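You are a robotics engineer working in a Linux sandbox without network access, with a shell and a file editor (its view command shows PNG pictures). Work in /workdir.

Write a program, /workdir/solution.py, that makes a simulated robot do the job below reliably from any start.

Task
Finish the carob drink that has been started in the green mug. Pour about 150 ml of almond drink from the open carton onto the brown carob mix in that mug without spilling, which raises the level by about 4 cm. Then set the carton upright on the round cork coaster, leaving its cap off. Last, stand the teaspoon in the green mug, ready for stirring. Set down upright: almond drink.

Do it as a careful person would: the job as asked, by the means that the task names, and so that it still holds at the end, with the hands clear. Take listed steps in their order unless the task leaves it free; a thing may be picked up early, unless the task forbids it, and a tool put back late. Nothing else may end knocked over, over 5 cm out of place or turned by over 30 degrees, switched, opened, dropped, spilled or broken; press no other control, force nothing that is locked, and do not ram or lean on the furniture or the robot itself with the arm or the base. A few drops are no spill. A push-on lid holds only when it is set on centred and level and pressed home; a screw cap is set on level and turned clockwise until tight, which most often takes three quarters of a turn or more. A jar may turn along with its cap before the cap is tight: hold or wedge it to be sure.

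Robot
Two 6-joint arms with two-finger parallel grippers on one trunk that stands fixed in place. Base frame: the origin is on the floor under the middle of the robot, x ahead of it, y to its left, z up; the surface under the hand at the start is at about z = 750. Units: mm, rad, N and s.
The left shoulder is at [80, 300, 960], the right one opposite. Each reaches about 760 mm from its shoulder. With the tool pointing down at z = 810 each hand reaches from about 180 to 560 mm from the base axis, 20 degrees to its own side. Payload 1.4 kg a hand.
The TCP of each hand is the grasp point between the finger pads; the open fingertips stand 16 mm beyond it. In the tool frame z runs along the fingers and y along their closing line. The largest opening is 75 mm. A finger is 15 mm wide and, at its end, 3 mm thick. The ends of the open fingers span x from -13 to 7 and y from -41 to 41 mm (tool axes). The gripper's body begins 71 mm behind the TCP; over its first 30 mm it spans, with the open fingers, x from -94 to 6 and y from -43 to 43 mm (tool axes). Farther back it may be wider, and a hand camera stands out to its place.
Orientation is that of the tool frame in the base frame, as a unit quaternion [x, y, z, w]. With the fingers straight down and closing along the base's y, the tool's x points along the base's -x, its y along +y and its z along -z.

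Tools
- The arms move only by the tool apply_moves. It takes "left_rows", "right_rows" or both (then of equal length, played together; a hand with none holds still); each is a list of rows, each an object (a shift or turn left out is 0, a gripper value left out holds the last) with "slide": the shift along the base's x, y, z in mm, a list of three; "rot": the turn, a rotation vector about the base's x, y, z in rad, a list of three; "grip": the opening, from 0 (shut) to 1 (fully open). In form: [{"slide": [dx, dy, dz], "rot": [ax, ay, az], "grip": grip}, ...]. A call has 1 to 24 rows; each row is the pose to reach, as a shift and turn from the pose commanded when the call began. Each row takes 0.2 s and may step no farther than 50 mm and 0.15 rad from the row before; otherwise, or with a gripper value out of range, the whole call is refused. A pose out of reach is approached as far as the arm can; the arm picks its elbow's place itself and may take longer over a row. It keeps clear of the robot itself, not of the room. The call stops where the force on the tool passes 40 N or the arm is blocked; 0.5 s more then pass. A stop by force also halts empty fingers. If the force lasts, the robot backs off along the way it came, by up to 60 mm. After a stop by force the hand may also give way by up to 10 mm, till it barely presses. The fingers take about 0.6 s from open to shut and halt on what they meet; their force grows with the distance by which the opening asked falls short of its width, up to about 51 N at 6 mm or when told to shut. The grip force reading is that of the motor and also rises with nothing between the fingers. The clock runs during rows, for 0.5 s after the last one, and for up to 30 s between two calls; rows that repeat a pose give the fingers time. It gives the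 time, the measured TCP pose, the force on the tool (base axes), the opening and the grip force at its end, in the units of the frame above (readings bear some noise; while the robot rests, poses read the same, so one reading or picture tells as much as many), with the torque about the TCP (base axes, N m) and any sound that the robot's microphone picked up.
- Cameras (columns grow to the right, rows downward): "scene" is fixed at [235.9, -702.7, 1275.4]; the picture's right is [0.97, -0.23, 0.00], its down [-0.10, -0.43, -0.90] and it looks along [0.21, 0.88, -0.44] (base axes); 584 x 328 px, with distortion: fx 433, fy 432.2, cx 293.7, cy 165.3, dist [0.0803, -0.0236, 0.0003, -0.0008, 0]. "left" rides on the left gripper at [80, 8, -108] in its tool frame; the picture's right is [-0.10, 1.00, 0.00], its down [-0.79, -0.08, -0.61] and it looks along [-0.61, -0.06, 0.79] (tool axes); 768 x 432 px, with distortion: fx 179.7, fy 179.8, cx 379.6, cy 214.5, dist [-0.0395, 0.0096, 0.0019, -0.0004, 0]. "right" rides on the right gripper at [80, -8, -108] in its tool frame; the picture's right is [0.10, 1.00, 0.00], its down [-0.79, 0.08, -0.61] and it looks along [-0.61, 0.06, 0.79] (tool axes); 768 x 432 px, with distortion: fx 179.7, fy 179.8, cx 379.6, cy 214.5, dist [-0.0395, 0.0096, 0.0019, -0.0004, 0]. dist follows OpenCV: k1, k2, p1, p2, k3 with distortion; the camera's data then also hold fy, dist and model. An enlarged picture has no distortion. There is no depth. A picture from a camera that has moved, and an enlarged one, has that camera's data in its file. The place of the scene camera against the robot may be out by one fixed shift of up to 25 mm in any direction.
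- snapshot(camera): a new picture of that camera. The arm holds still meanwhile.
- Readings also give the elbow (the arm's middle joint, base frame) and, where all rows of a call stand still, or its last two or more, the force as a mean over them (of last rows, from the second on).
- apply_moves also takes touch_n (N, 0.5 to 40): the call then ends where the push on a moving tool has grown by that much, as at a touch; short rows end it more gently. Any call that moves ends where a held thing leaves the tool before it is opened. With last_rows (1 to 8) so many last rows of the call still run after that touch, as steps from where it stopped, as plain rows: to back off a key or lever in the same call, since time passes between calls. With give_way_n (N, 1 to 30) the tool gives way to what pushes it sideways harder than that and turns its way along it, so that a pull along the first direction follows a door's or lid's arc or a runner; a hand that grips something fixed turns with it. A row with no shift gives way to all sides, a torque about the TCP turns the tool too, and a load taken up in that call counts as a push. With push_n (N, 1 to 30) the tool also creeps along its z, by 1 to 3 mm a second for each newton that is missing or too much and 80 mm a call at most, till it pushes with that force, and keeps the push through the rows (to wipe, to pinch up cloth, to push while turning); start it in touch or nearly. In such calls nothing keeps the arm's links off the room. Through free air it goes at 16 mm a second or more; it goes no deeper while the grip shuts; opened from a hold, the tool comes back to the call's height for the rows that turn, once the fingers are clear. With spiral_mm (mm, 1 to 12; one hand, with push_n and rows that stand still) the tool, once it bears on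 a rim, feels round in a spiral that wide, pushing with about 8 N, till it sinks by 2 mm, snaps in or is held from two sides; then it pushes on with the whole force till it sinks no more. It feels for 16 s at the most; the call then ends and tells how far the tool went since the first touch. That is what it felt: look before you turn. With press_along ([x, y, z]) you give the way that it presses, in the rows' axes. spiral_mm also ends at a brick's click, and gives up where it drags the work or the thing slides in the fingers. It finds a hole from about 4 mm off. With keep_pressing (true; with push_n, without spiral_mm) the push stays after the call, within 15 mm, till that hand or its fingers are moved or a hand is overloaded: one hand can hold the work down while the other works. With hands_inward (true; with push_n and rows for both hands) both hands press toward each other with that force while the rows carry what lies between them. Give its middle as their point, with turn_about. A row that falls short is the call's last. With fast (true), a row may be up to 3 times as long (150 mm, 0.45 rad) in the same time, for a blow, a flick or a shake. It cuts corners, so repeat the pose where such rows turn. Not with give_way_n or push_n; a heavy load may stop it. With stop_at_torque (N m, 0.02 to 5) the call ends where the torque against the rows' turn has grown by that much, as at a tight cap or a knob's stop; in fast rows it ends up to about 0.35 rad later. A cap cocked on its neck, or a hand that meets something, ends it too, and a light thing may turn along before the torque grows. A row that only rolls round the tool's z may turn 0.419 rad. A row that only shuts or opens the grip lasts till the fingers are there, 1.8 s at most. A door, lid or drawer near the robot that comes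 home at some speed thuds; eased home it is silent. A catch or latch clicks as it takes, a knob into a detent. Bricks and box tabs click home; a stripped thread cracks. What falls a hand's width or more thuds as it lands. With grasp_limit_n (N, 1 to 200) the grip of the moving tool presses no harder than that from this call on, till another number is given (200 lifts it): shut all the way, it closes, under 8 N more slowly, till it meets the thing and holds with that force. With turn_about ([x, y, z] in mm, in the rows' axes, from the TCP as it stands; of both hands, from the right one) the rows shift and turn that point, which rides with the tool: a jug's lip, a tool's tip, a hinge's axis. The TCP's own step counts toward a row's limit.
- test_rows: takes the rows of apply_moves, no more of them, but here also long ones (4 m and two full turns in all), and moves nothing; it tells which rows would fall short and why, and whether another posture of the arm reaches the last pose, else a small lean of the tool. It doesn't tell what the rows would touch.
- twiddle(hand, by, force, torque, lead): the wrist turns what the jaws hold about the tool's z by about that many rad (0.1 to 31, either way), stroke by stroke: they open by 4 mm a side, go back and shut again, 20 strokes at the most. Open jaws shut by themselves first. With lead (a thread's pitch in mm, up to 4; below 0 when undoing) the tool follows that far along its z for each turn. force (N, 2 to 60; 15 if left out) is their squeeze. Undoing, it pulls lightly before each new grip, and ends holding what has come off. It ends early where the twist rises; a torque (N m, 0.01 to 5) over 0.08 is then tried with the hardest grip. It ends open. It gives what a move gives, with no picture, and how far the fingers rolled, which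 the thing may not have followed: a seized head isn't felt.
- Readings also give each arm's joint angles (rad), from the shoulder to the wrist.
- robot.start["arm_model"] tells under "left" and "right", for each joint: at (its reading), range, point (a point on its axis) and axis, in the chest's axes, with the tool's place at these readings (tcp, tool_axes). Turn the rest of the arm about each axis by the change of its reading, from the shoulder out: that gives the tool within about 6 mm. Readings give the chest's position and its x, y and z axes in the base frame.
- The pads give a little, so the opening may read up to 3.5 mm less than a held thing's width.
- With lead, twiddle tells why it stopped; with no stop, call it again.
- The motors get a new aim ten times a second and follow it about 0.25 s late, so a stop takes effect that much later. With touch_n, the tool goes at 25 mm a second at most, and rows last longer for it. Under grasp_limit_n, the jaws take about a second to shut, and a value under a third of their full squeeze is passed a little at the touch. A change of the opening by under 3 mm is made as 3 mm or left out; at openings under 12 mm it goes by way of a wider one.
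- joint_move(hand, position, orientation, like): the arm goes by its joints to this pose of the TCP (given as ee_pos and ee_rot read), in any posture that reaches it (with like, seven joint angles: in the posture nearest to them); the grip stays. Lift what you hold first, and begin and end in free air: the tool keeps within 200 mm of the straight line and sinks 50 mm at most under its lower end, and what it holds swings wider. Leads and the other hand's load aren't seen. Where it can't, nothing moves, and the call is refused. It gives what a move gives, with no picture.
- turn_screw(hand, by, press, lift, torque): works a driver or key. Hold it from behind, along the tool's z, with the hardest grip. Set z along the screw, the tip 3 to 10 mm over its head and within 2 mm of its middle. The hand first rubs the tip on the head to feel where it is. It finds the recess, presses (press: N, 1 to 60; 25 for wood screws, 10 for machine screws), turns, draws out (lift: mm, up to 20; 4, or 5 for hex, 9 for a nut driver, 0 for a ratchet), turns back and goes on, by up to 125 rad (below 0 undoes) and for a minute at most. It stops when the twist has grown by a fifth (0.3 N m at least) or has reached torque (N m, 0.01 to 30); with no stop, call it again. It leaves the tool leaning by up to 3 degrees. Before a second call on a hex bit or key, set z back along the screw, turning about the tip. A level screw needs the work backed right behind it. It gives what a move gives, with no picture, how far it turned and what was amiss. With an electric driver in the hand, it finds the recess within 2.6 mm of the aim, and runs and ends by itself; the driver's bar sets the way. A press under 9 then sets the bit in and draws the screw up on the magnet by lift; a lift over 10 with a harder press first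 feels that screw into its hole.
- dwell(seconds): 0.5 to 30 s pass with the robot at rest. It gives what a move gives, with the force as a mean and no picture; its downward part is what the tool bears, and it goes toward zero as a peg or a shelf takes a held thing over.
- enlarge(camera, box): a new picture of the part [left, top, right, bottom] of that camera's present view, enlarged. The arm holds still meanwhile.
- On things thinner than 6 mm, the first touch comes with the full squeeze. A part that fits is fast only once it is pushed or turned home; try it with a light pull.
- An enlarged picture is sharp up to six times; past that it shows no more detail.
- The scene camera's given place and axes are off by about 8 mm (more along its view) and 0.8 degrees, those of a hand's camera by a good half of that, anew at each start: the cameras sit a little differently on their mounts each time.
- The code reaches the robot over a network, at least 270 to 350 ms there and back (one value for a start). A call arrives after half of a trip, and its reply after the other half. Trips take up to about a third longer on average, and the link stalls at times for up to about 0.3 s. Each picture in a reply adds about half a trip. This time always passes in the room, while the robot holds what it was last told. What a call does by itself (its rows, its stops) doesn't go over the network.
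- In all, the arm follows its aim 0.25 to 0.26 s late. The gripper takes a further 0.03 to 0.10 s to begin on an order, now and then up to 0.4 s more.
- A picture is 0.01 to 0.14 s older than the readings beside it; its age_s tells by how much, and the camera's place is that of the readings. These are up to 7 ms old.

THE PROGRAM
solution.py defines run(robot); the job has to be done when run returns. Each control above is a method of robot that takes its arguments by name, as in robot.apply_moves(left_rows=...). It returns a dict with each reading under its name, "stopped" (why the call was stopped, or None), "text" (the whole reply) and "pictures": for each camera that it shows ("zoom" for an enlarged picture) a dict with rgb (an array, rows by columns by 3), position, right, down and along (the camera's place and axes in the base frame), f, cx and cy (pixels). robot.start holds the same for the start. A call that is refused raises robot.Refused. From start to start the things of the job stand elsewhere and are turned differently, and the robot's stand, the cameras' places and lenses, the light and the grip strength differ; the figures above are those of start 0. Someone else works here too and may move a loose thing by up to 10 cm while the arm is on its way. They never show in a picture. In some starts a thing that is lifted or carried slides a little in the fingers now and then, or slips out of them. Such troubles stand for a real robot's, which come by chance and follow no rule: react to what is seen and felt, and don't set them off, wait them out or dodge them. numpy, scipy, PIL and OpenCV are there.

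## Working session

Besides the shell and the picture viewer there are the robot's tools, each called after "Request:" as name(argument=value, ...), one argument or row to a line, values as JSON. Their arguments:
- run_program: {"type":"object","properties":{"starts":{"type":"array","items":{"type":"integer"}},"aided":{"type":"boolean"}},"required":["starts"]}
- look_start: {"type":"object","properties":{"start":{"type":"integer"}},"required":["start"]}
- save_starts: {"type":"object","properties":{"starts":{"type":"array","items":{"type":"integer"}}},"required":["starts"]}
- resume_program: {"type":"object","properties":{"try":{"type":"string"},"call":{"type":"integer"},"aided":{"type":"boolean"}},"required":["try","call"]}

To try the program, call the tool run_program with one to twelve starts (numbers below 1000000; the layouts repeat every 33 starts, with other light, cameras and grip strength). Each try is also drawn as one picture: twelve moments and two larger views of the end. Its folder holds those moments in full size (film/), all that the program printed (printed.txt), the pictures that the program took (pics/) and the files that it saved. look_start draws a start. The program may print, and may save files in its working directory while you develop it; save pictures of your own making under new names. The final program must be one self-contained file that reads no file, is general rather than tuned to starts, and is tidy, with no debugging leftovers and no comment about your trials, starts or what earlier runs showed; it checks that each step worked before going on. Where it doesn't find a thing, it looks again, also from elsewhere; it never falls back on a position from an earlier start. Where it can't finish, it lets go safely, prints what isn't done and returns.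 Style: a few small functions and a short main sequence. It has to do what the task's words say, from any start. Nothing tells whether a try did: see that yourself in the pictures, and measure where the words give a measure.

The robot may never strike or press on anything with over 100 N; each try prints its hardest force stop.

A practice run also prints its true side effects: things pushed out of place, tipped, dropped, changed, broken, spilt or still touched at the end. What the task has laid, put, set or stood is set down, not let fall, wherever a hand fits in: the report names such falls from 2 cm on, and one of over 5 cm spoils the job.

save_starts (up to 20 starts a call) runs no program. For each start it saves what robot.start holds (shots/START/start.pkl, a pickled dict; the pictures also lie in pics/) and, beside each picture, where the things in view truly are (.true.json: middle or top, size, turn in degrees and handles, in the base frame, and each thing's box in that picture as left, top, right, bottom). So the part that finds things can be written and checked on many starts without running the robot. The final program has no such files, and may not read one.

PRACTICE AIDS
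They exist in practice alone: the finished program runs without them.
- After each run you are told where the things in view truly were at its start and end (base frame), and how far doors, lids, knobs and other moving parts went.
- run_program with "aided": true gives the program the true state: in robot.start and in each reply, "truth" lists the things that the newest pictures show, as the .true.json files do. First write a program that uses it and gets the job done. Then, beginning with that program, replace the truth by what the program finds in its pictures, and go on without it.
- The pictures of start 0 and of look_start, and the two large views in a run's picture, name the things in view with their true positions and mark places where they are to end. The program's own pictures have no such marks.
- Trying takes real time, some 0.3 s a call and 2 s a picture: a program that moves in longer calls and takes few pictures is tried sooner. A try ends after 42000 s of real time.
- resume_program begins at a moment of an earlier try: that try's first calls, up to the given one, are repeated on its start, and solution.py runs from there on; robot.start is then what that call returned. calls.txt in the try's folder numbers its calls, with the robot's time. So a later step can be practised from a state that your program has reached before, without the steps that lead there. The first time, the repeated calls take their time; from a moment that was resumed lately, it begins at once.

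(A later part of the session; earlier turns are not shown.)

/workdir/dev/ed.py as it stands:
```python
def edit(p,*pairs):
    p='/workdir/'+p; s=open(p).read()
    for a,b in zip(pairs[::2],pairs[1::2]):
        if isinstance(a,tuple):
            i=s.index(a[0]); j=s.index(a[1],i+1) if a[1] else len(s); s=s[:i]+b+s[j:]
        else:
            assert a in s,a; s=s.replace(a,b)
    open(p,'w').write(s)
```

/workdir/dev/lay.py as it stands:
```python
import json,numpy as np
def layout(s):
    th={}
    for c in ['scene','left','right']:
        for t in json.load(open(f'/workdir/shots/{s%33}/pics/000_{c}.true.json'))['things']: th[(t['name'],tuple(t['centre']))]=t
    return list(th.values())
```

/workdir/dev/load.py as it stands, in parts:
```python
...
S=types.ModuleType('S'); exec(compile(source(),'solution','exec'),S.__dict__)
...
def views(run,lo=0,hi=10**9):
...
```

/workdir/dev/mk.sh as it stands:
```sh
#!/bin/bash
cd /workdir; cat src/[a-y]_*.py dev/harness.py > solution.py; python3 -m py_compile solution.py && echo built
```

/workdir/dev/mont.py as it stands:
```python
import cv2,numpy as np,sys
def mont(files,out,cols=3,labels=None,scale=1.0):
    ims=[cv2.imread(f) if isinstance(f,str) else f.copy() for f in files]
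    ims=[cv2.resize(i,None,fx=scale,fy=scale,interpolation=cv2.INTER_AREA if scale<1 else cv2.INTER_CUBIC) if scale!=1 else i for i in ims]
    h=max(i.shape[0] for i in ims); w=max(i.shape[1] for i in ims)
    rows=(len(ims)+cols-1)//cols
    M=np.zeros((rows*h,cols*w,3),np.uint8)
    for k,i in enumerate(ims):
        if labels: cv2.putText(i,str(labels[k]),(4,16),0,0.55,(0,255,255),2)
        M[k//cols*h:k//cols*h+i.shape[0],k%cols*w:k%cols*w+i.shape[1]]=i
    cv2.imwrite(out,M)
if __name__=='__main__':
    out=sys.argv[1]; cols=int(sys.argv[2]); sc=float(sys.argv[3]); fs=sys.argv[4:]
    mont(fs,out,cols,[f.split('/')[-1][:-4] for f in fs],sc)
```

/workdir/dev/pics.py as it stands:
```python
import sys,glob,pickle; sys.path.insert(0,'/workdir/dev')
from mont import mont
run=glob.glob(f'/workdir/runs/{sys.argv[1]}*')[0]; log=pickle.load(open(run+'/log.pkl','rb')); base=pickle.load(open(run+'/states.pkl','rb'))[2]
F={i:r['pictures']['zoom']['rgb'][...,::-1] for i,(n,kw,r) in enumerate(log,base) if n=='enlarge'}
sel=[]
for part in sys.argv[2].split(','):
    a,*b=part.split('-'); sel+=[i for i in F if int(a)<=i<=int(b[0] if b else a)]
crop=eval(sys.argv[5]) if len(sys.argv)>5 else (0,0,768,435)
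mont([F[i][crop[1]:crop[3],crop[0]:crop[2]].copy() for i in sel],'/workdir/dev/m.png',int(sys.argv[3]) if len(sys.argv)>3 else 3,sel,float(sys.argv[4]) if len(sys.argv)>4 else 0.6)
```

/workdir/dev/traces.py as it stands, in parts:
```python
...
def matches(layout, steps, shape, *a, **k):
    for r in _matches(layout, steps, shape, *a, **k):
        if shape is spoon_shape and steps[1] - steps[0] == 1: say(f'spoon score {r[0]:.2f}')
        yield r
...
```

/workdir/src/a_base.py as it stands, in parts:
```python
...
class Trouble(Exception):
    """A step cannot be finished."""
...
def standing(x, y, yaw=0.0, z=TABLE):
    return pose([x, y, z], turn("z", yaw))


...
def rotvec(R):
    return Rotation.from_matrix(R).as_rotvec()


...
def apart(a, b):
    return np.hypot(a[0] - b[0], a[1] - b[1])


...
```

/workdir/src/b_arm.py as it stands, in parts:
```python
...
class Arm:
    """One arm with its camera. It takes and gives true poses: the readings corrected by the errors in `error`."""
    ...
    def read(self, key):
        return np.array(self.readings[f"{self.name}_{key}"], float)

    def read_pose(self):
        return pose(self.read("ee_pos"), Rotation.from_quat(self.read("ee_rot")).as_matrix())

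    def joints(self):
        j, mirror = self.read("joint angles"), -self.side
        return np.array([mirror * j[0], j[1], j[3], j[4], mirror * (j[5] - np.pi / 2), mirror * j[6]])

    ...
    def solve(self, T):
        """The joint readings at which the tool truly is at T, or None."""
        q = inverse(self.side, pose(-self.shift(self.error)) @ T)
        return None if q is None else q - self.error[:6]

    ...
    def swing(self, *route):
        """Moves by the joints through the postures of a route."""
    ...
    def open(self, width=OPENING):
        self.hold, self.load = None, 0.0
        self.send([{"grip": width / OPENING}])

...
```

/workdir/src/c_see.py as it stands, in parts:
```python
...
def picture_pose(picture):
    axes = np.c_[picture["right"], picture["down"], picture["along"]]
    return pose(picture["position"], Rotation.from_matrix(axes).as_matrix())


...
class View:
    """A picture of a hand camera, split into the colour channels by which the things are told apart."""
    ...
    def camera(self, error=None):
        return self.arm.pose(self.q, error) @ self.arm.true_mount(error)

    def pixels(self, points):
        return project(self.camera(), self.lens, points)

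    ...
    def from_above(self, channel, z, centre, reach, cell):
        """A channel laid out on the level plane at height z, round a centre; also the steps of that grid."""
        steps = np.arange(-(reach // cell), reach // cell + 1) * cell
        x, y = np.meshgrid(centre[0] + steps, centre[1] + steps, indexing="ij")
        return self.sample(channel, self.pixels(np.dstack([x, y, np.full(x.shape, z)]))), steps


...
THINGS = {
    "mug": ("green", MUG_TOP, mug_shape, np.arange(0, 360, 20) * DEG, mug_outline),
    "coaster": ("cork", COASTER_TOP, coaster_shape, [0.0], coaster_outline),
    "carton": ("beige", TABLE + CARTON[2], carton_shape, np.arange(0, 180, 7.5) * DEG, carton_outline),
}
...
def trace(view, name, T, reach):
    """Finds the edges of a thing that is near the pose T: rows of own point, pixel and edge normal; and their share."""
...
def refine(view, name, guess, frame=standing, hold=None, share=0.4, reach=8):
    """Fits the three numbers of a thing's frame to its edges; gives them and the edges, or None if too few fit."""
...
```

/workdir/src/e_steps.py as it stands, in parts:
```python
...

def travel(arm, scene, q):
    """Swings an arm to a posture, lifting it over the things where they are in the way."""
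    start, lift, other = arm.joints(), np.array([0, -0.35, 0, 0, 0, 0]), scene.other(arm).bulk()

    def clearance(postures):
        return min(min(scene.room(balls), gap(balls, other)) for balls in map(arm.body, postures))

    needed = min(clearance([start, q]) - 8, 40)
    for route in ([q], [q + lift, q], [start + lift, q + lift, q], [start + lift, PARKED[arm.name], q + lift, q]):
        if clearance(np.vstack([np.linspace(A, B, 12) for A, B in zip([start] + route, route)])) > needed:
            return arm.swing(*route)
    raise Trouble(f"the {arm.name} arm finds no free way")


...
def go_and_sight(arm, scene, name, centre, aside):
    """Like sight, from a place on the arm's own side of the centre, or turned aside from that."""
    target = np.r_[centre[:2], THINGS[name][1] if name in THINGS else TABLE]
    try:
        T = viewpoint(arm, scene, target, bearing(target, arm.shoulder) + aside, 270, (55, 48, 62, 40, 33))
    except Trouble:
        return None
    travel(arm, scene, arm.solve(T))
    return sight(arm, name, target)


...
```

View /workdir/dev/m.png

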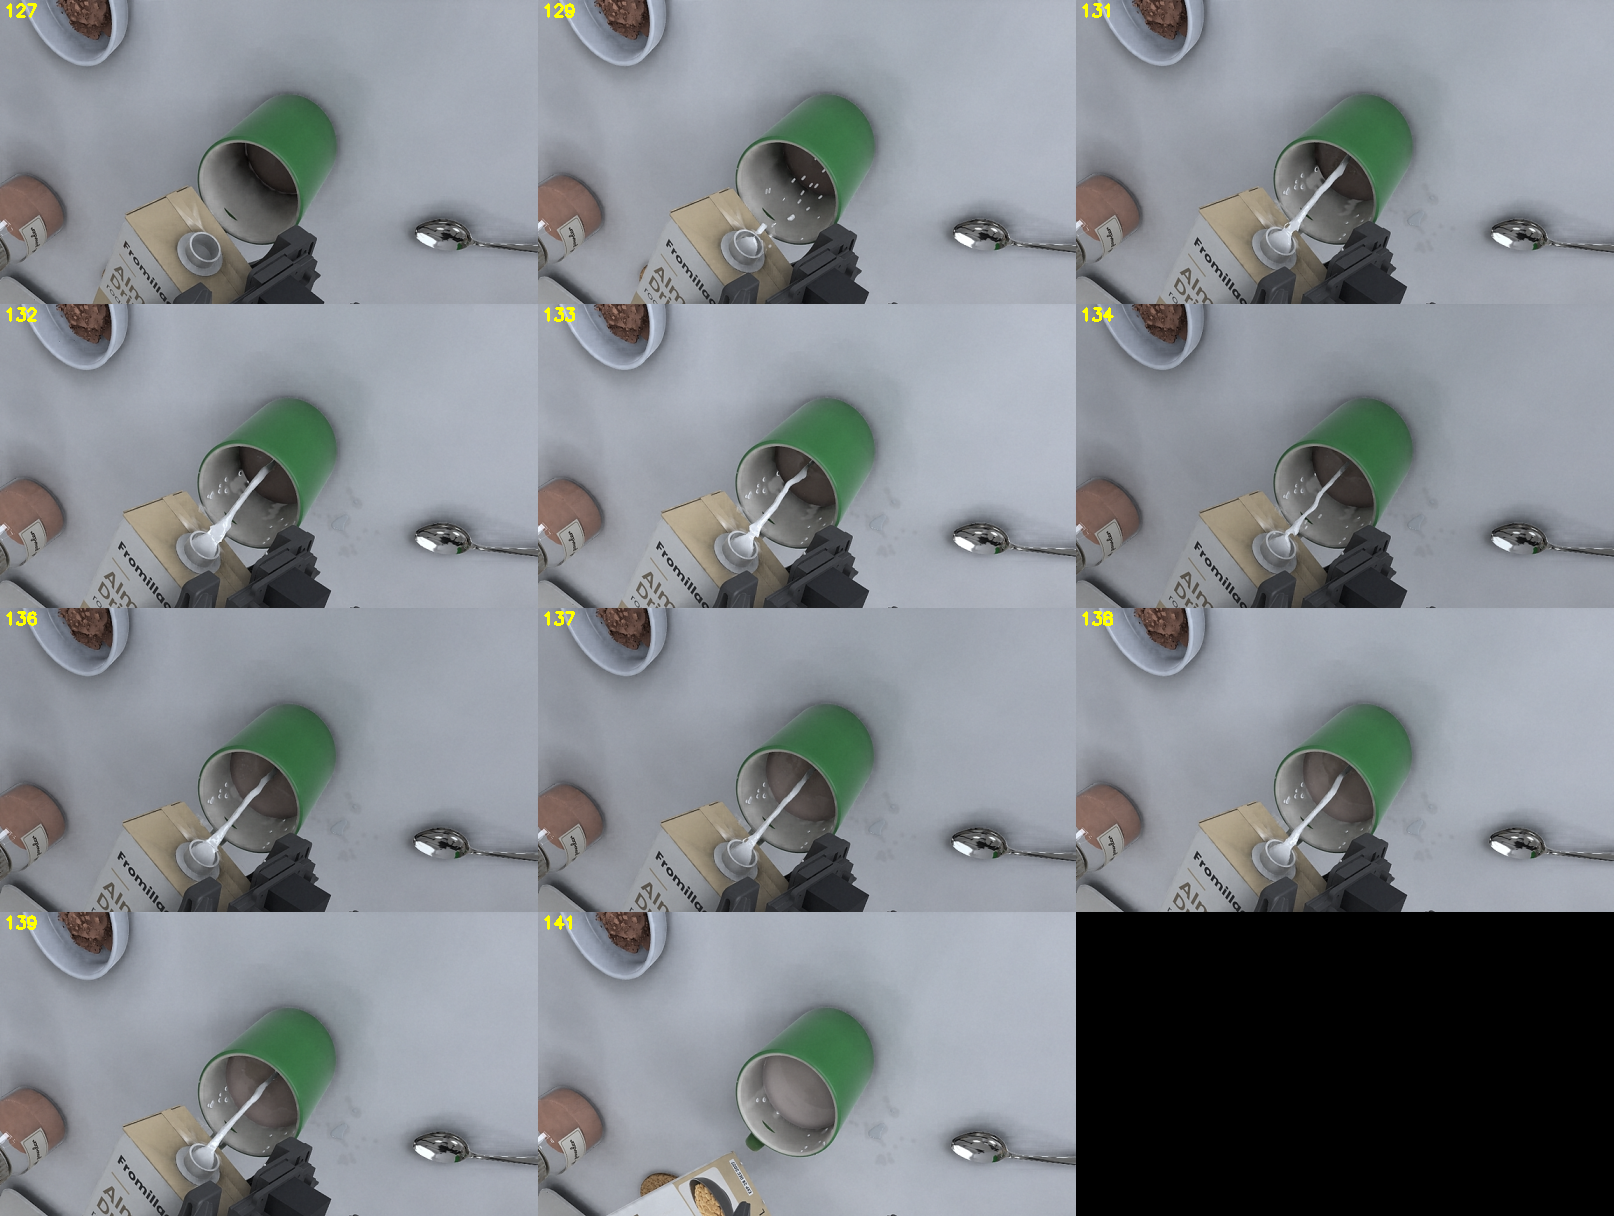

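```bash
cd /workdir/dev; python3 - <<'E'
from ed import edit
edit('/workdir/src/e_steps.py',
'''def travel(arm, scene, q):
    """Swings an arm to a posture, lifting it over the things where they are in the way."""
''','''def free_route(arm, scene, q):
    """The postures by which an arm gets to q, lifted over the things where they are in the way."""
''',
'''            return arm.swing(*route)
    raise Trouble(f"the {arm.name} arm finds no free way")
''','''            return route
    raise Trouble(f"the {arm.name} arm finds no free way")


def travel(arm, scene, q):
    arm.swing(*free_route(arm, scene, q))
''',
'''(55, 48, 62, 40, 33))
    except Trouble:
        return None
    travel(arm, scene, arm.solve(T))
''','''(55, 48, 62, 40, 33))
        route = free_route(arm, scene, arm.solve(T))
    except Trouble:
        return None
    arm.swing(*route)
''')
E
sh mk.sh; sed -n '175,190p' ../runs/033_start129/calls.txt | cut -c1-120; echo "-129 180 survey(scene); attempt(robot, scene, stand_spoon, 3)" > resume.txt
```

```text
built
175 248.2 s apply_moves
176 248.5 s enlarge
177 252.8 s apply_moves
178 255.2 s apply_moves
179 255.6 s enlarge
180 259.0 s apply_moves
181 261.9 s apply_moves
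182 262.2 s enlarge
183 265.2 s apply_moves
184 265.5 s enlarge
185 268.5 s apply_moves
186 271.2 s apply_moves
187 271.5 s enlarge
188 274.3 s apply_moves
189 275.5 s apply_moves
190 276.8 s apply_moves
Traceback (most recent call last):
  File "<stdin>", line 2, in <module>
  File "/workdir/dev/ed.py", line 2, in edit
    p='/workdir/'+p; s=open(p).read()
                       ~~~~^^^
FileNotFoundError: [Errno 2] No such file or directory: '/workdir//workdir/src/e_steps.py'
```

```bash
cd /workdir/dev; cat ed.py; python3 - <<'E'
from ed import edit
edit('src/e_steps.py',
'''def travel(arm, scene, q):
    """Swings an arm to a posture, lifting it over the things where they are in the way."""
''','''def free_route(arm, scene, q):
    """The postures by which an arm gets to q, lifted over the things where they are in the way."""
''',
'''            return arm.swing(*route)
    raise Trouble(f"the {arm.name} arm finds no free way")
''','''            return route
    raise Trouble(f"the {arm.name} arm finds no free way")


def travel(arm, scene, q):
    arm.swing(*free_route(arm, scene, q))
''',
'''(55, 48, 62, 40, 33))
    except Trouble:
        return None
    travel(arm, scene, arm.solve(T))
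''','''(55, 48, 62, 40, 33))
        route = free_route(arm, scene, arm.solve(T))
    except Trouble:
        return None
    arm.swing(*route)
''')
E
sh mk.sh; grep -n "free_route" ../solution.py; cat ../runs/033_start129/printed.txt
```

```text
def edit(p,*pairs):
    p='/workdir/'+p; s=open(p).read()
    for a,b in zip(pairs[::2],pairs[1::2]):
        if isinstance(a,tuple):
            i=s.index(a[0]); j=s.index(a[1],i+1) if a[1] else len(s); s=s[:i]+b+s[j:]
        else:
            assert a in s,a; s=s.replace(a,b)
    open(p,'w').write(s)
built
1019:def free_route(arm, scene, q):
1034:    arm.swing(*free_route(arm, scene, q))
1082:        route = free_route(arm, scene, arm.solve(T))
stand_spoon: no way was found to grip the spoon
stand_spoon: no way was found to grip the spoon
stand_spoon: no way was found to grip the spoon
stand_spoon: no way was found to grip the spoon
stand_spoon: no way was found to grip the spoon
stand_spoon: no way was found to grip the spoon
Not done: standing the spoon in the mug
```

Request:
resume_program(
  try="033_start129",
  call=180,
  aided=true,
)

```text
start 129: the program ran to its end; ended at 432 s after 86 calls; force stops 0; side effects: none; picture: runs/043_start129/film.png
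truly, at the start (base frame, mm): almond drink carton middle [375.0, 194.0, 851.0], turned 103.0 degrees; mug middle [425.0, 52.0, 797.0], turned 135.0 degrees; coaster middle [571.0, 156.0, 753.0], turned 1.0 degrees; teaspoon middle [344.0, -85.0, 757.0], turned -161.0 degrees; lid middle [400.0, 320.0, 755.0], turned -90.0 degrees; kitchen scale tare button middle [522.0, 441.0, 769.0], slid to -0.0 (shut 0.0, open 2.0); lid middle [685.0, 346.0, 849.0], turned -75.0 degrees; carob jar middle [685.0, 346.0, 801.0], turned -75.0 degrees; kitchen scale middle [605.0, 500.0, 759.0], turned -87.0 degrees; small dish middle [685.0, -274.0, 763.0], turned -90.0 degrees; small dish middle [725.0, 111.0, 763.0], turned -90.0 degrees; napkin middle [611.0, -576.0, 752.0], its own corners [[539.0, -491.0, 751.0], [536.0, -503.0, 752.0], [544.0, -500.0, 753.0], [546.0, -499.0, 755.0]], 27% lying open; syrup bottle flip lid middle [925.0, 191.0, 921.0], turned to -0.0 degrees (shut 0.0, open 150.0); syrup bottle middle [925.0, 191.0, 833.0], turned -96.0 degrees; painted mug middle [800.0, -27.0, 801.0], turned -90.0 degrees; lid middle [900.0, 501.0, 859.0], turned -82.0 degrees
truly, at the end (base frame, mm): almond drink carton middle [575.0, 155.0, 857.0], turned 165.0 degrees; mug middle [425.0, 52.0, 797.0], turned 135.0 degrees; coaster middle [571.0, 156.0, 753.0], turned 1.0 degrees; teaspoon middle [449.0, 56.0, 820.0], turned -134.0 degrees; lid middle [400.0, 320.0, 755.0], turned -90.0 degrees; kitchen scale tare button middle [522.0, 441.0, 769.0], slid to -0.0 (shut 0.0, open 2.0)
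truly, parts that move: kitchen scale tare button slides from 0 (shut) to 2 (open) mm: -0 at the start, -0 to -0 on the way, -0 at the end; syrup bottle flip lid turns from 0 (shut) to 150 (open) degrees: -0 at the start, -0 to -0 on the way, -0 at the end
```

```bash
cd /workdir/dev; cat ../runs/043_start129/trace.txt | cut -c1-190
```

```text
[180] > survey t=259.0
[205] survey [('mug', 'err [ 5. -3.]'), ('carton', 'err [12. -3.] -0deg'), True, True]
[205] > stand_spoon t=307.8
[206] > take_spoon t=324.3
[208] sight right mug [442.  35.] err [ 4. -4.]
[208] handle_offset 135.0
[210] spoon score 0.86
[210] sight right spoon [348. -88.] err [ 4. -2.] -4deg
[212] spoon score 0.82
[212] sight right spoon [345. -88.] err [ 1. -2.] -3deg
[215] spoon score 0.68
[215] sight right spoon [346. -86.] err [ 2. -1.] -1deg
[221] touch_down off [ 1.  1. -2.]
[223] grasp_spoon True z [-50.   0. -87.] w 6.6
[230] touch_down off [-0.  0. -2.]
[232] lay_spoon [345. -88.]
[234] spoon score 0.84
[234] sight right spoon [342. -86.] err [-0. -4.] -4deg
[236] spoon score 0.91
[236] sight right spoon [342. -86.] err [-0. -4.] -4deg
[239] spoon score 0.94
[239] sight right spoon [344. -85.] err [ 0. -2.] -1deg
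[245] touch_down off [ 2.  1. -2.]
[247] grasp_spoon True z [ 34.  -0. -94.] w 7.3
[250] sight left mug NONE
[252] sight left mug NONE
[254] sight left mug [439.  38.] err [ 0. -1.]
[254] handle_offset None
[259] newcomer 103 [-1. -1. 48.] expect [-2. -2. 46.] tilt 81.9 load 0.0 w 7.3 | true-est own [-0. -7.  4.] tilt 82
[265] newcomer 208 [ 17.  15. -15.]
```

View /workdir/runs/043_start129/film.png

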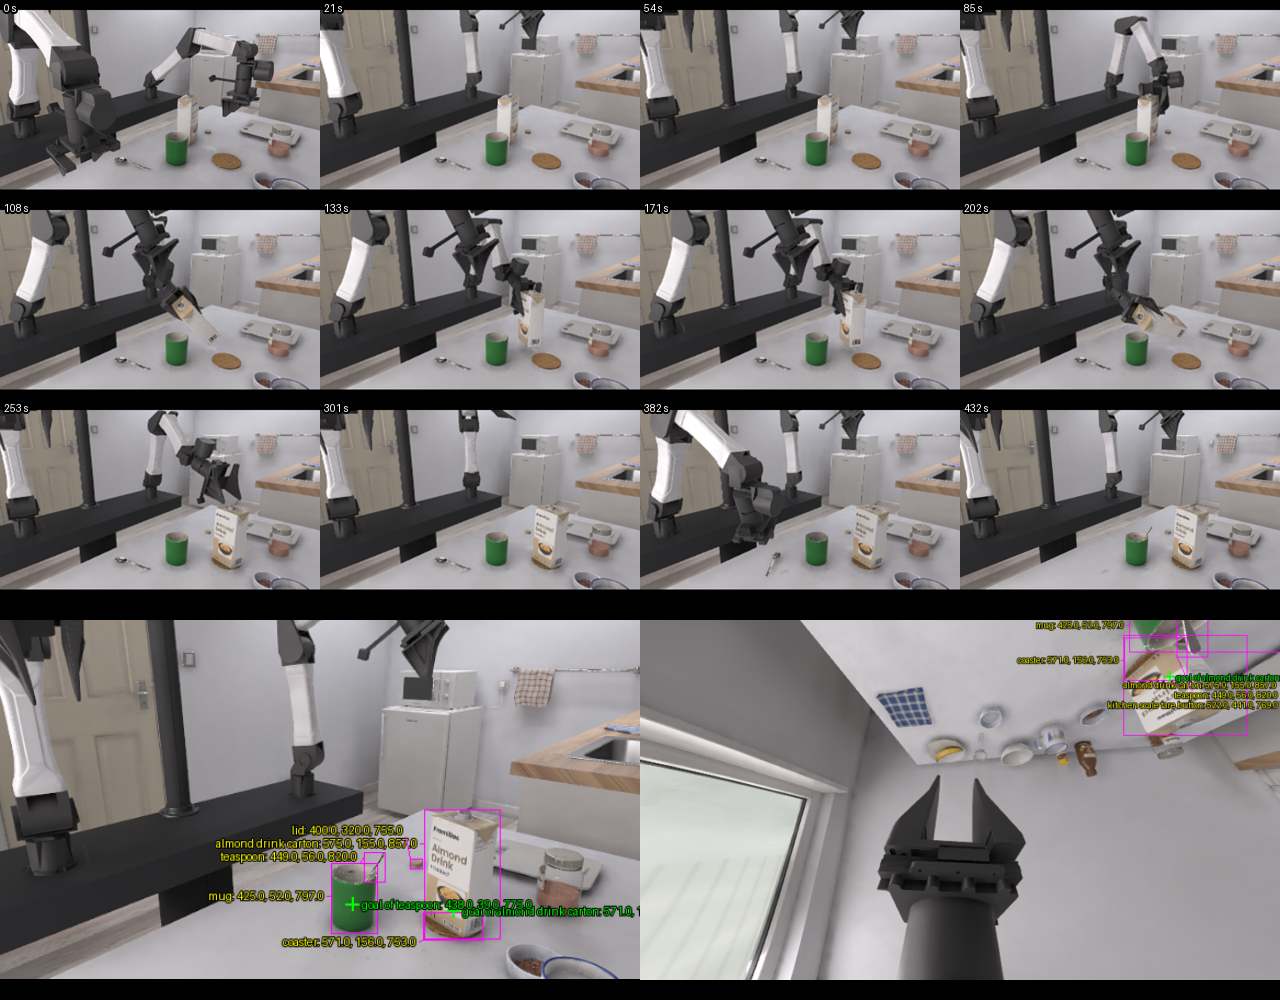

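```bash
cd /workdir/dev; python3 pics.py 043_start129 "250-265" 3 0.6
```

```text
(no output)
```

View /workdir/dev/m.png

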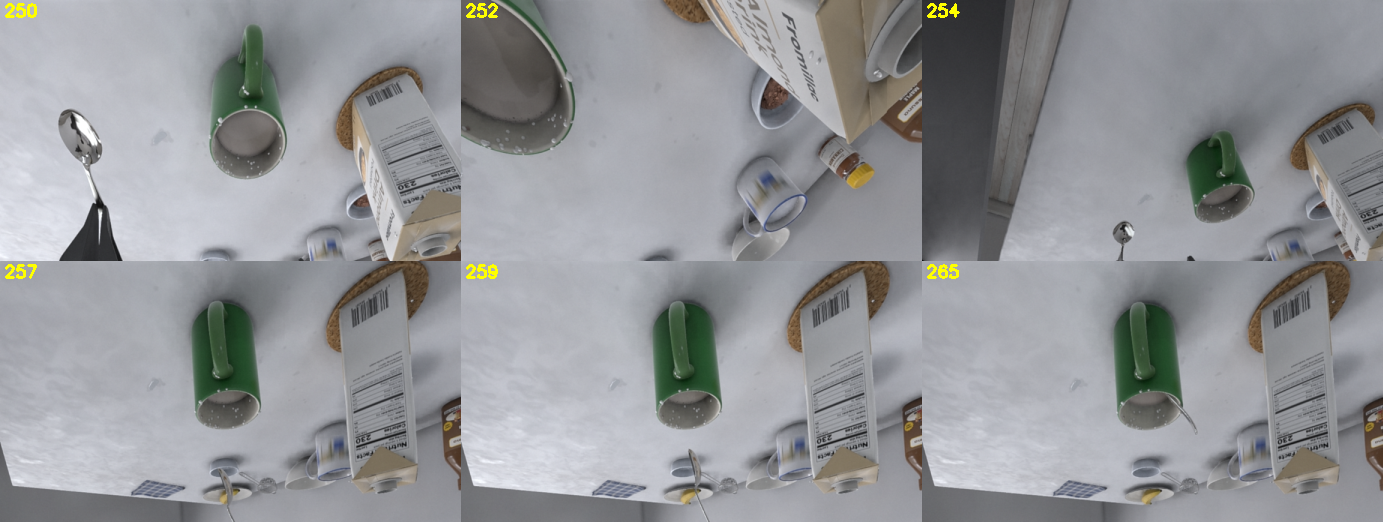

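```bash
cd /workdir/dev; cat load.py; cat > t_m.py <<'E'
import sys; sys.path.insert(0,'/workdir/dev')
from load import *
import glob, pickle
def view_at(run, call):
    run=glob.glob(f'/workdir/runs/{run}*')[0]; log=pickle.load(open(run+'/log.pkl','rb')); _,marks,base=pickle.load(open(run+'/states.pkl','rb'))
    n,kw,r=log[call-base]; name=kw['camera']; st=marks[call]
    a=S.Arm.__new__(S.Arm); a.__dict__.update(st['arms'][name]); a.readings={}
    for _,_,q in log[:call-base]:
        if f'{name}_ee_pos' in q: a.readings.update(q)
    return S.View(a,r['pictures']['zoom'],kw['box']), st
if __name__=='__main__':
    v,st=view_at(sys.argv[1],int(sys.argv[2])); name=sys.argv[3]
    c=st['spots'][name]; print(c, v.camera()[:3,3], v.arm.white)
    ch,top,shape,angles,_=S.THINGS[name]
    for score,off,ang in S.matches(*v.from_above(ch,top,c,180,3),shape,angles):
        g=np.r_[c[:2]+off,ang if name=='carton' else 0]; print(round(score,2),off,S.trace(v,name,S.standing(*g),8)[1], S.refine(v,name,g,share=0.1) is not None and S.refine(v,name,g,share=0.1)[0])
    import cv2; cv2.imwrite('/workdir/dev/m.png',np.hstack([v.lens['rgb'][...,::-1],np.uint8(255*np.dstack([v.channels[ch]]*3))]))
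E
python3 t_m.py 043_start129 250 mug
```

```text
import glob,pickle,sys,types,numpy as np
sys.path.insert(0,'/workdir/dev')
def source(extra=''): return ''.join(open(f).read() for f in sorted(glob.glob('/workdir/src/[a-y]_*.py')))+extra
S=types.ModuleType('S'); exec(compile(source(),'solution','exec'),S.__dict__)
from lay import layout
def truth_spots(truth):
    d={t['name']:t for t in truth}; o={}
    if 'mug' in d:
        t=d['mug']; a=np.radians(t['yaw']); o['mug']=np.array([t['centre'][0]-18.5*np.cos(a),t['centre'][1]-18.5*np.sin(a),0])
    if 'coaster' in d: o['coaster']=np.array(d['coaster']['centre'][:2]+[0.])
    if 'almond drink carton' in d: t=d['almond drink carton']; o['carton']=np.array(t['centre'][:2]+[np.radians(t['yaw'])])
    if 'teaspoon' in d: t=d['teaspoon']; o['spoon']=np.array(t['centre'][:2]+[np.radians(t['yaw'])])
    return o
def old_views(run):
    s=int(run.split('start')[1]); log=pickle.load(open(run+'/log.pkl','rb'))
    st=pickle.load(open(f'/workdir/shots/{s%33}/start.pkl','rb')); rb=types.SimpleNamespace(start=st)
    arms={h:S.Arm(rb,h) for h in S.SIDE}; V=[]; tr={}
    for e in log:
        a=arms[e['cam']]; a.readings.update(e['r']); v=S.View(a,e['pic']); v.tag=e['tag']; V.append(v)
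        for t in e['truth'] or []: tr[t['name']]=t
    return arms,V,truth_spots(tr.values())
def arms_from(state,start):
    st=pickle.load(open(state,'rb')); arms={}
    for n in S.SIDE:
        a=S.Arm.__new__(S.Arm); a.name,a.side,a.readings,a.tips,a.load,a.load_point=n,S.SIDE[n],dict(start),None,0,np.zeros(3); a.__dict__.update(st['arms'][n]); arms[n]=a
    return arms,st['stands']
def replay(run,state):
    log=pickle.load(open(run+'/log.pkl','rb')); arms,stands=arms_from(state,log[0][2]); V={}; clock=0
    for i,(n,kw,r) in enumerate(log):
        clock=r.get('clock',clock)
        for a in arms.values(): a.readings.update({k:v for k,v in r.items() if k!='pictures'})
        if n=='enlarge' and kw['camera'] in arms:
            v=V[i]=S.View(arms[kw['camera']],r['pictures']['zoom']); v.clock=clock; v.truth=r.get('truth'); v.joints={h:a.joints() for h,a in arms.items()}
    return arms,stands,V
def plot(series,path='/workdir/dev/m.png',size=(500,1200)):
    import cv2
    im=np.full(size+(3,),255,np.uint8); X=np.concatenate([s[0] for s in series]); Y=np.concatenate([s[1] for s in series]); x0,x1,y0,y1=X.min(),X.max(),np.nanmin(Y),np.nanmax(Y)
    f=lambda x,y:np.c_[40+(x-x0)/(x1-x0)*(size[1]-60),size[0]-25-(y-y0)/(y1-y0)*(size[0]-40)].astype(np.int32)
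    for x in np.linspace(x0,x1,11): p=f(np.array([x]),np.array([y0]))[0]; cv2.line(im,(p[0],0),tuple(p),(220,220,220)); cv2.putText(im,f'{x:.3g}',(p[0]-10,size[0]-8),0,0.4,(0,0,0))
    for y in np.linspace(y0,y1,6): p=f(np.array([x0]),np.array([y]))[0]; cv2.line(im,(size[1],p[1]),tuple(p),(220,220,220)); cv2.putText(im,f'{y:.3g}',(0,p[1]),0,0.4,(0,0,0))
    for k,(x,y) in enumerate(series):
        c=cv2.applyColorMap(np.uint8([[255*k/max(len(series)-1,1)]]),cv2.COLORMAP_JET)[0,0]*0.8; ok=~np.isnan(y); cv2.polylines(im,[f(x[ok],y[ok])],False,c.tolist(),1,cv2.LINE_AA)
    if path: cv2.imwrite(path,im)
    return im
def world(s):
    st=pickle.load(open(f'/workdir/shots/{s%33}/start.pkl','rb')); rb=types.SimpleNamespace(start=st,Refused=Exception)
    sc=S.Scene(rb); sc.spots=truth_spots(layout(s))
    return sc
def views(run,lo=0,hi=10**9):
    import glob
    run=glob.glob(f'/workdir/runs/{run}*')[0]; log=pickle.load(open(run+'/log.pkl','rb')); states,marks,base=pickle.load(open(run+'/states.pkl','rb'))
    st=pickle.loads(states[max(states)]) if states else marks[max(marks)]; read=dict(log[0][2]); V={}; P={}; truth={}
    for i,(n,kw,r) in enumerate(log,base):
        read.update({k:v for k,v in r.items() if k!='pictures'})
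        for t in r.get('truth') or []: truth[t['name']]=t
        if not lo<=i<=hi or i not in marks: continue
        arms={}
        for h in S.SIDE:
            a=S.Arm.__new__(S.Arm); a.__dict__.update(st['arms'][h]); a.readings=dict(read); a.__dict__.update({k:v for k,v in marks[i]['arms'][h].items() if v is not None or k!='white'}); arms[h]=a
        P[i]=types.SimpleNamespace(name=n,kw=kw,r=r,arms=arms,spots=marks[i]['spots'],truth=dict(truth),true=truth_spots(truth.values()))
        if n=='enlarge' and kw['camera'] in arms: V[i]=S.View(arms[kw['camera']],r['pictures']['zoom']); V[i].p=P[i]
    return V,P
[ 4.42344035e+02  3.45377329e+01 -1.70334728e-06] [ 306.82534893  132.70599234 1067.64545172] [-0.02087927 -0.00896549  0.02987814]
0.63 [0 6] 0.6851851851851852 [4.40450053e+02 3.81194541e+01 1.49531395e-06]
0.62 [-90  21] 0.019230769230769232 False
0.62 [-27  87] 0.07407407407407407 False
0.39 [-12  45] 0.038461538461538464 False
0.39 [-60  72] 0.0 False
```

View /workdir/dev/m.png

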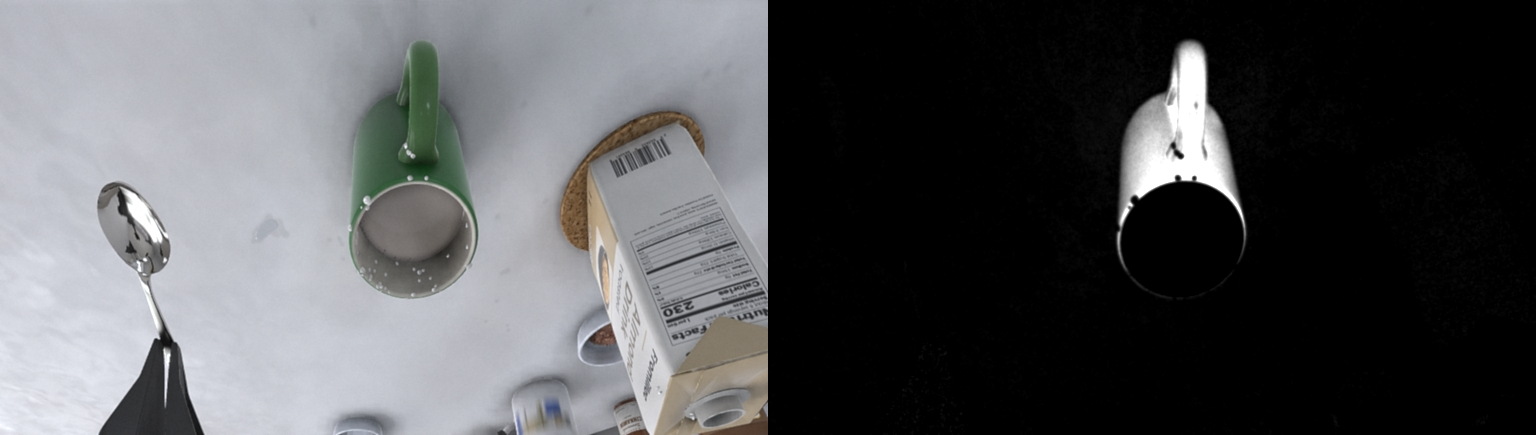

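```bash
cd /workdir/dev; cat > t_m2.py <<'E'
import sys; sys.path.insert(0,'/workdir/dev')
from load import *
from multiprocessing import Pool
def shape2(u,v):
    r=np.hypot(u,v); return (r>40)&(r<50)&(u>33),(r<33)|((r>44)&(r<54)&(u<0))
def f(run):
    V,P=views(run); out=[]
    for i,v in V.items():
        if 'mug' not in v.p.true or 'mug' not in v.p.spots or v.p.arms['left'].hold is not None: continue
        m=v.p.true['mug']; px=v.pixels(np.r_[m[:2],S.MUG_TOP][None])[0]
        if not(40<px[0]<728 and 40<px[1]<390): continue
        row=[run,i]
        for sh in (S.mug_shape,shape2):
            best=None; false=0
            for score,off,ang in S.matches(*v.from_above('green',S.MUG_TOP,m,180,3),sh,S.THINGS['mug'][3]):
                if score<0.5: continue
                ok=S.refine(v,'mug',np.r_[m[:2]+off,0],share=0.46/score)
                if ok and S.apart(ok[0],m)>12: false+=1
                if np.hypot(*off)<15 and best is None: best=(round(float(score),2),bool(ok))
            row+=[best,false]
        out.append(row)
    return out
if __name__=='__main__':
    with Pool(4) as p:
        R=[r for o in p.map(f,['031_start50','031_start57','031_start62','031_start67','032_start67','042_start107','043_start129','030_start57']) for r in o]
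    for k in (2,4): print('found',sum(bool(r[k] and r[k][1]) for r in R),'of',len(R),'false',sum(r[k+1] for r in R),'median score',np.median([r[k][0] for r in R if r[k]]))
    for r in R:
        if not(r[2] and r[2][1] and r[4] and r[4][1]): print(r)
E
timeout 560 python3 t_m2.py
```

```text
multiprocessing.pool.RemoteTraceback: 
"""
Traceback (most recent call last):
  File "/workdir/dev/t_m2.py", line 7, in f
    V,P=views(run); out=[]
        ~~~~~^^^^^
  File "/workdir/dev/load.py", line 51, in views
    run=glob.glob(f'/workdir/runs/{run}*')[0]; log=pickle.load(open(run+'/log.pkl','rb')); states,marks,base=pickle.load(open(run+'/states.pkl','rb'))
                                                               ~~~~^^^^^^^^^^^^^^^^^^^^^
FileNotFoundError: [Errno 2] No such file or directory: '/workdir/runs/030_start57/log.pkl'
"""

The above exception was the direct cause of the following exception:

Traceback (most recent call last):
  File "/workdir/dev/t_m2.py", line 25, in <module>
    R=[r for o in p.map(f,['031_start50','031_start57','031_start62','031_start67','032_start67','042_start107','043_start129','030_start57']) for r in o]
                  ~~~~~^^^^^^^^^^^^^^^^^^^^^^^^^^^^^^^^^^^^^^^^^^^^^^^^^^^^^^^^^^^^^^^^^^^^^^^^^^^^^^^^^^^^^^^^^^^^^^^^^^^^^^^^^^^^^^^^^^^^^^^
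FileNotFoundError: [Errno 2] No such file or directory: '/workdir/runs/030_start57/log.pkl'
```

```bash
cd /workdir/dev; nproc; L=$(ls ../runs/*/states.pkl | sed 's/states.pkl/log.pkl/' | xargs ls 2>/dev/null | cut -d/ -f3 | tail -14); echo $L; python3 - "$L" <<'E'
import sys,re
s=open('t_m2.py').read(); s=re.sub(r"p\.map\(f,\[.*?\]\)", f"p.map(f,{sys.argv[1].split()})", s); open('t_m2.py','w').write(s)
E
timeout 560 python3 t_m2.py 2>&1 | tail -30
```

```text
2
031_start50 031_start57 031_start62 031_start67 032_start67 034_start107 036_start107 037_start107 038_start107 039_start107 040_start107 041_start107 042_start107 043_start129
multiprocessing.pool.RemoteTraceback: 
"""
Traceback (most recent call last):
  File "/workdir/dev/t_m2.py", line 7, in f
    V,P=views(run); out=[]
        ~~~~~^^^^^
  File "/workdir/dev/load.py", line 52, in views
    st=pickle.loads(states[max(states)]) if states else marks[max(marks)]; read=dict(log[0][2]); V={}; P={}; truth={}
                                                              ~~~^^^^^^^
ValueError: max() iterable argument is empty
"""

The above exception was the direct cause of the following exception:

Traceback (most recent call last):
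  File "/workdir/dev/t_m2.py", line 25, in <module>
    R=[r for o in p.map(f,['031_start50', '031_start57', '031_start62', '031_start67', '032_start67', '034_start107', '036_start107', '037_start107', '038_start107', '039_start107', '040_start107', '041_start107', '042_start107', '043_start129']) for r in o]
                  ~~~~~^^^^^^^^^^^^^^^^^^^^^^^^^^^^^^^^^^^^^^^^^^^^^^^^^^^^^^^^^^^^^^^^^^^^^^^^^^^^^^^^^^^^^^^^^^^^^^^^^^^^^^^^^^^^^^^^^^^^^^^^^^^^^^^^^^^^^^^^^^^^^^^^^^^^^^^^^^^^^^^^^^^^^^^^^^^^^^^^^^^^^^^^^^^^^^^^^^^^^^^^^^^^^^^^^^^^^^^^^^^^^^^
ValueError: max() iterable argument is empty
```

```bash
cd /workdir/dev; sed -i "s/    V,P=views(run); out=\[\]/    out=[]\n    try: V,P=views(run)\n    except ValueError: return out/; s/Pool(4)/Pool(2)/" t_m2.py; timeout 560 python3 t_m2.py 2>&1 | tail -30 | cut -c1-160
```

```text
['031_start50', 141, None, 0, None, 0]
['031_start62', 136, None, 0, None, 0]
['031_start62', 163, None, 0, None, 0]
['031_start62', 171, (0.68, False), 0, (0.89, False), 0]
['031_start62', 173, None, 0, None, 0]
['031_start62', 175, (0.69, False), 0, (0.89, False), 0]
['031_start62', 177, None, 0, (0.97, True), 0]
['031_start62', 181, None, 0, None, 0]
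['031_start62', 187, (0.64, False), 0, None, 0]
['031_start62', 195, None, 0, (0.69, False), 0]
['031_start62', 203, None, 0, None, 0]
['031_start67', 143, (0.63, False), 0, (0.82, False), 0]
['031_start67', 149, None, 0, (0.95, True), 0]
['031_start67', 176, (0.76, True), 0, None, 0]
['031_start67', 178, None, 0, (0.96, True), 0]
['031_start67', 193, (0.58, False), 0, (0.78, True), 0]
['039_start107', 79, None, 1, None, 1]
['039_start107', 111, (0.69, False), 0, (0.9, False), 0]
['040_start107', 99, None, 0, None, 0]
['040_start107', 108, (0.63, False), 0, None, 0]
['040_start107', 128, (0.64, False), 0, (0.79, False), 0]
['041_start107', 79, None, 1, None, 1]
['041_start107', 89, None, 0, None, 1]
['042_start107', 79, None, 1, None, 1]
['042_start107', 91, None, 0, None, 1]
['042_start107', 154, (0.79, False), 0, (0.97, True), 0]
['042_start107', 157, None, 0, None, 0]
['043_start129', 236, (0.73, True), 0, None, 0]
['043_start129', 250, (0.64, False), 0, (0.87, True), 0]
['043_start129', 252, None, 0, None, 0]
```

```bash
cd /workdir/dev; sed -i "s/^    for r in R:/    import pickle; pickle.dump(R,open('R.pkl','wb'))\n    for r in R[:0]:/" t_m2.py; timeout 560 python3 t_m2.py 2>&1 | tail -3 | cut -c1-160; python3 pics.py 042_start107 "79,91" 3 0.6
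```

```text
found 69 of 98 false 3 median score 0.78
found 73 of 98 false 5 median score 0.96
```

View /workdir/dev/m.png

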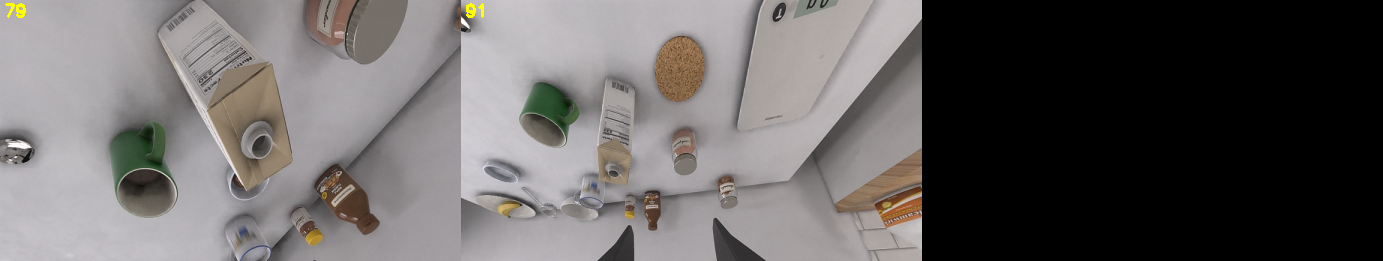

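```bash
cd /workdir/dev; cat > t_c.py <<'E'
import sys; sys.path.insert(0,'/workdir/dev')
from load import *
from scipy.optimize import least_squares
np.set_printoptions(precision=2,suppress=True,linewidth=200)
V,P=views(sys.argv[1],int(sys.argv[2]),int(sys.argv[3]))
for i,v in V.items():
    o=[]
    for name in ('mug','coaster','carton'):
        t=v.p.true.get(name)
        if t is None: continue
        ch,top,shape,angles,_=S.THINGS[name]
        for score,off,ang in S.matches(*v.from_above(ch,top,t,120,3),shape,angles):
            if score>0.45 and np.hypot(*off)<60:
                f=S.refine(v,name,np.r_[t[:2]+off,ang if name=='carton' else 0],share=0.25)
                o.append(f'{name} s{score:.2f} {(f[0]-t)[:2].round() if f else off}{"" if f else "?"}'); break
    print(i,v.arm.name,v.q,'eye',v.camera()[:3,3].round(),'|',' '.join(o))
print(v.p.arms['left'].error)
E
python3 t_c.py 042_start107 76 100; grep -n "" ../runs/042_start107/calls.txt | sed -n '1,3p;72,95p'
```

```text
79 left [-0.54  0.68  0.45  1.36 -0.17  0.34] eye [ 412.  174. 1160.] | mug s0.76 [ 14. -16.] carton s0.84 [ 24. -10.]
81 left [-0.27  0.62  0.82  0.81 -0.   -0.04] eye [ 484.  198. 1082.] | carton s0.60 [ 4. -1.]
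83 left [-0.53  0.01  1.3   1.22 -0.04 -0.12] eye [ 254.  199. 1167.] | mug s0.85 [-1. -3.] coaster s0.97 [-2. -3.] carton s0.72 [ 1. -2.]
85 left [-0.86  0.61  0.56  1.37 -0.18  0.34] eye [ 344.   87. 1163.] | mug s0.83 [-0. -3.]
87 left [-0.37  0.77  0.45  1.03  0.13 -0.55] eye [ 450.   89. 1123.] | carton s0.75 [38. -2.]
89 left [-0.37  0.8   0.47  1.05  0.14 -0.55] eye [ 452.   88. 1107.] | carton s0.86 [15. -2.]
91 left [-0.1   0.17  1.11  1.25 -0.   -0.09] eye [ 317.  277. 1171.] | mug s0.64 [-42.  20.] coaster s0.95 [-41.   2.] carton s0.71 [-53.  21.]
93 left [-0.23  0.55  0.75  1.1  -0.17  0.4 ] eye [ 449.  283. 1143.] | mug s0.77 [-1. -3.] carton s0.81 [ 1. -2.]
96 left [-0.26  0.16  2.16 -0.54  0.24  0.03] eye [439. 206. 935.] | mug s0.52 [-15   3]? carton s0.56 [-19.   6.]
[-0.   -0.    0.01  0.09  0.01  0.05 -0.73  1.14  3.41 -3.31 -0.9  -3.22 -0.    0.    0.  ]
1:1 2.5 s apply_moves
2:2 5.2 s apply_moves
3:3 7.2 s apply_moves
72:72 160.3 s apply_moves
73:73 161.6 s apply_moves
74:74 161.9 s enlarge
75:75 162.4 s enlarge
76:76 166.7 s apply_moves
77:77 167.9 s apply_moves
78:78 171.3 s apply_moves
79:79 171.7 s enlarge
80:80 174.6 s apply_moves
81:81 175.0 s enlarge
82:82 177.8 s apply_moves
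83:83 178.1 s enlarge
84:84 180.8 s apply_moves
85:85 181.1 s enlarge
86:86 184.8 s apply_moves
87:87 185.2 s enlarge
88:88 186.7 s dwell
89:89 187.1 s enlarge
90:90 189.8 s apply_moves
91:91 190.1 s enlarge
92:92 192.7 s apply_moves
93:93 193.0 s enlarge
94:94 195.9 s apply_moves
95:95 197.2 s apply_moves
```

```bash
cd /workdir/dev; cat > t_c2.py <<'E'
import sys; sys.path.insert(0,'/workdir/dev')
from load import *
np.set_printoptions(precision=3,suppress=True,linewidth=200)
V,P=views(sys.argv[1],int(sys.argv[2]),int(sys.argv[3]))
for i,p in P.items():
    a=p.arms['left']
    if p.name=='enlarge':
        pic=p.r['pictures']['zoom']; C=S.picture_pose(pic); R=a.read_pose()@a.mount
        print(i,'pic',(C-R)[:3,3],S.rotvec(C[:3,:3]@R[:3,:3].T),'age',pic.get('age_s'),'box',p.kw['box'],'f',round(pic['f']),pic['cx'],pic['cy'],pic['rgb'].shape)
    else: print(i,p.name,len(p.kw.get('left_rows',[])),a.joints(),p.r['stopped'],p.r['clock'],a.read('force'))
print(P[int(sys.argv[4])].r['text'][:900])
E
python3 t_c2.py 042_start107 77 96 90
```

```text
77 apply_moves 0 [ 0.393 -0.073  1.162  1.408 -0.009  0.012] None 167.9 [-0.1 -1.3 -0.7]
78 apply_moves 13 [-0.538  0.677  0.449  1.36  -0.169  0.339] None 171.3 [-6.7  4.8 -8.8]
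79 pic [ 0.216  0.43  -0.115] [ 0.     0.003 -0.001] age 0.05 box [203, 0, 530, 189] f 391 412.5 490.7 (435, 768, 3)
80 apply_moves 8 [-0.265  0.623  0.819  0.808 -0.    -0.038] None 174.6 [-6.4  1.9 -5.1]
81 pic [0.036 0.144 0.339] [-0.002 -0.001 -0.002] age 0.047 box [188, 0, 593, 188] f 326 362.4 445.3 (435, 768, 3)
82 apply_moves 8 [-0.527  0.014  1.3    1.215 -0.035 -0.115] None 177.8 [ 3.  -0.4  3.1]
83 pic [ 0.426  0.187 -0.378] [ 0.     0.002 -0.   ] age 0.05 box [187, 0, 564, 191] f 351 391.8 459.9 (435, 768, 3)
84 apply_moves 8 [-0.864  0.613  0.562  1.367 -0.183  0.335] None 180.8 [-3.6  5.1 -4.7]
85 pic [ 0.15   0.515 -0.584] [-0.001  0.    -0.002] age 0.024 box [160, 0, 549, 195] f 339 432.8 448.6 (435, 768, 3)
86 apply_moves 13 [-0.37   0.766  0.454  1.033  0.135 -0.55 ] None 184.8 [-10.5   4.7  -6.3]
87 pic [-0.261  0.435 -4.297] [ 0.007  0.02  -0.001] age 0.05 box [173, 0, 731, 184] f 242 290.1 365.0 (435, 768, 3)
88 dwell 0 [-0.37   0.796  0.473  1.047  0.136 -0.552] None 186.7 [ 8.4 -2.7  4.1]
89 pic [0.537 0.066 0.16 ] [-0.001  0.    -0.001] age 0.033 box [173, 0, 731, 184] f 242 290.1 365.0 (435, 768, 3)
90 apply_moves 8 [-0.103  0.168  1.112  1.25  -0.003 -0.087] None 189.8 [ 5.7 -1.6  5.3]
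91 pic [0.505 0.44  0.698] [-0.001 -0.004 -0.001] age 0.029 box [154, 0, 651, 183] f 266 348.5 401.7 (435, 768, 3)
92 apply_moves 7 [-0.232  0.552  0.754  1.103 -0.174  0.396] None 192.7 [-7.   1.3 -4.7]
93 pic [ 0.143  0.232 -0.343] [-0.002  0.001 -0.001] age 0.036 box [175, 0, 495, 200] f 371 479.2 465.2 (435, 768, 3)
94 apply_moves 9 [-0.262  0.164  2.089 -0.431  0.222  0.044] None 195.9 [ 5.6 -0.8  0.3]
95 apply_moves 2 [-0.262  0.164  2.162 -0.536  0.239  0.03 ] None 197.2 [-1.  -0.3  1.8]
96 pic [ 0.44   0.61  -0.004] [-0.002  0.002 -0.001] age 0.037 box [223, 15, 519, 213] f 376 402.1 438.2 (435, 768, 3)
clock: 189.8
left_ee_pos: [441.5, 257.3, 1125.9]
left_ee_rot: [0.007, 0.954, -0.027, 0.3]
left_force: [5.7, -1.6, 5.3]
left_wrist_torque: [-0.02, 0.09, -0.02]
left_grip_width: 75.1
left_gripper_force: 0.0
left_joint angles: [0.103, 0.168, 0.0, 1.112, 1.25, 1.574, 0.087]
left_elbow: [123.8, 293.1, 1219.9]
right_ee_pos: [353.4, -359.3, 1167.3]
right_ee_rot: [0.093, 0.945, -0.031, 0.312]
right_force: [0.6, 0.9, 0.1]
right_wrist_torque: [0.05, -0.04, -0.01]
right_grip_width: 40.0
right_gripper_force: 0.1
right_joint angles: [-0.201, -0.079, 0.0, 1.183, 1.398, 1.567, -0.003]
right_elbow: [59.1, -300.0, 1223.0]
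left joints allow a turn about the tool's z of: [2.094, -1.92]
chest position: [0.0, -0.1, 960.1]
chest axes: [[1.0, 0.0, 0.0], [0.0, 1.0, 0.0], [0.0, 0.0, 1.0]]
```

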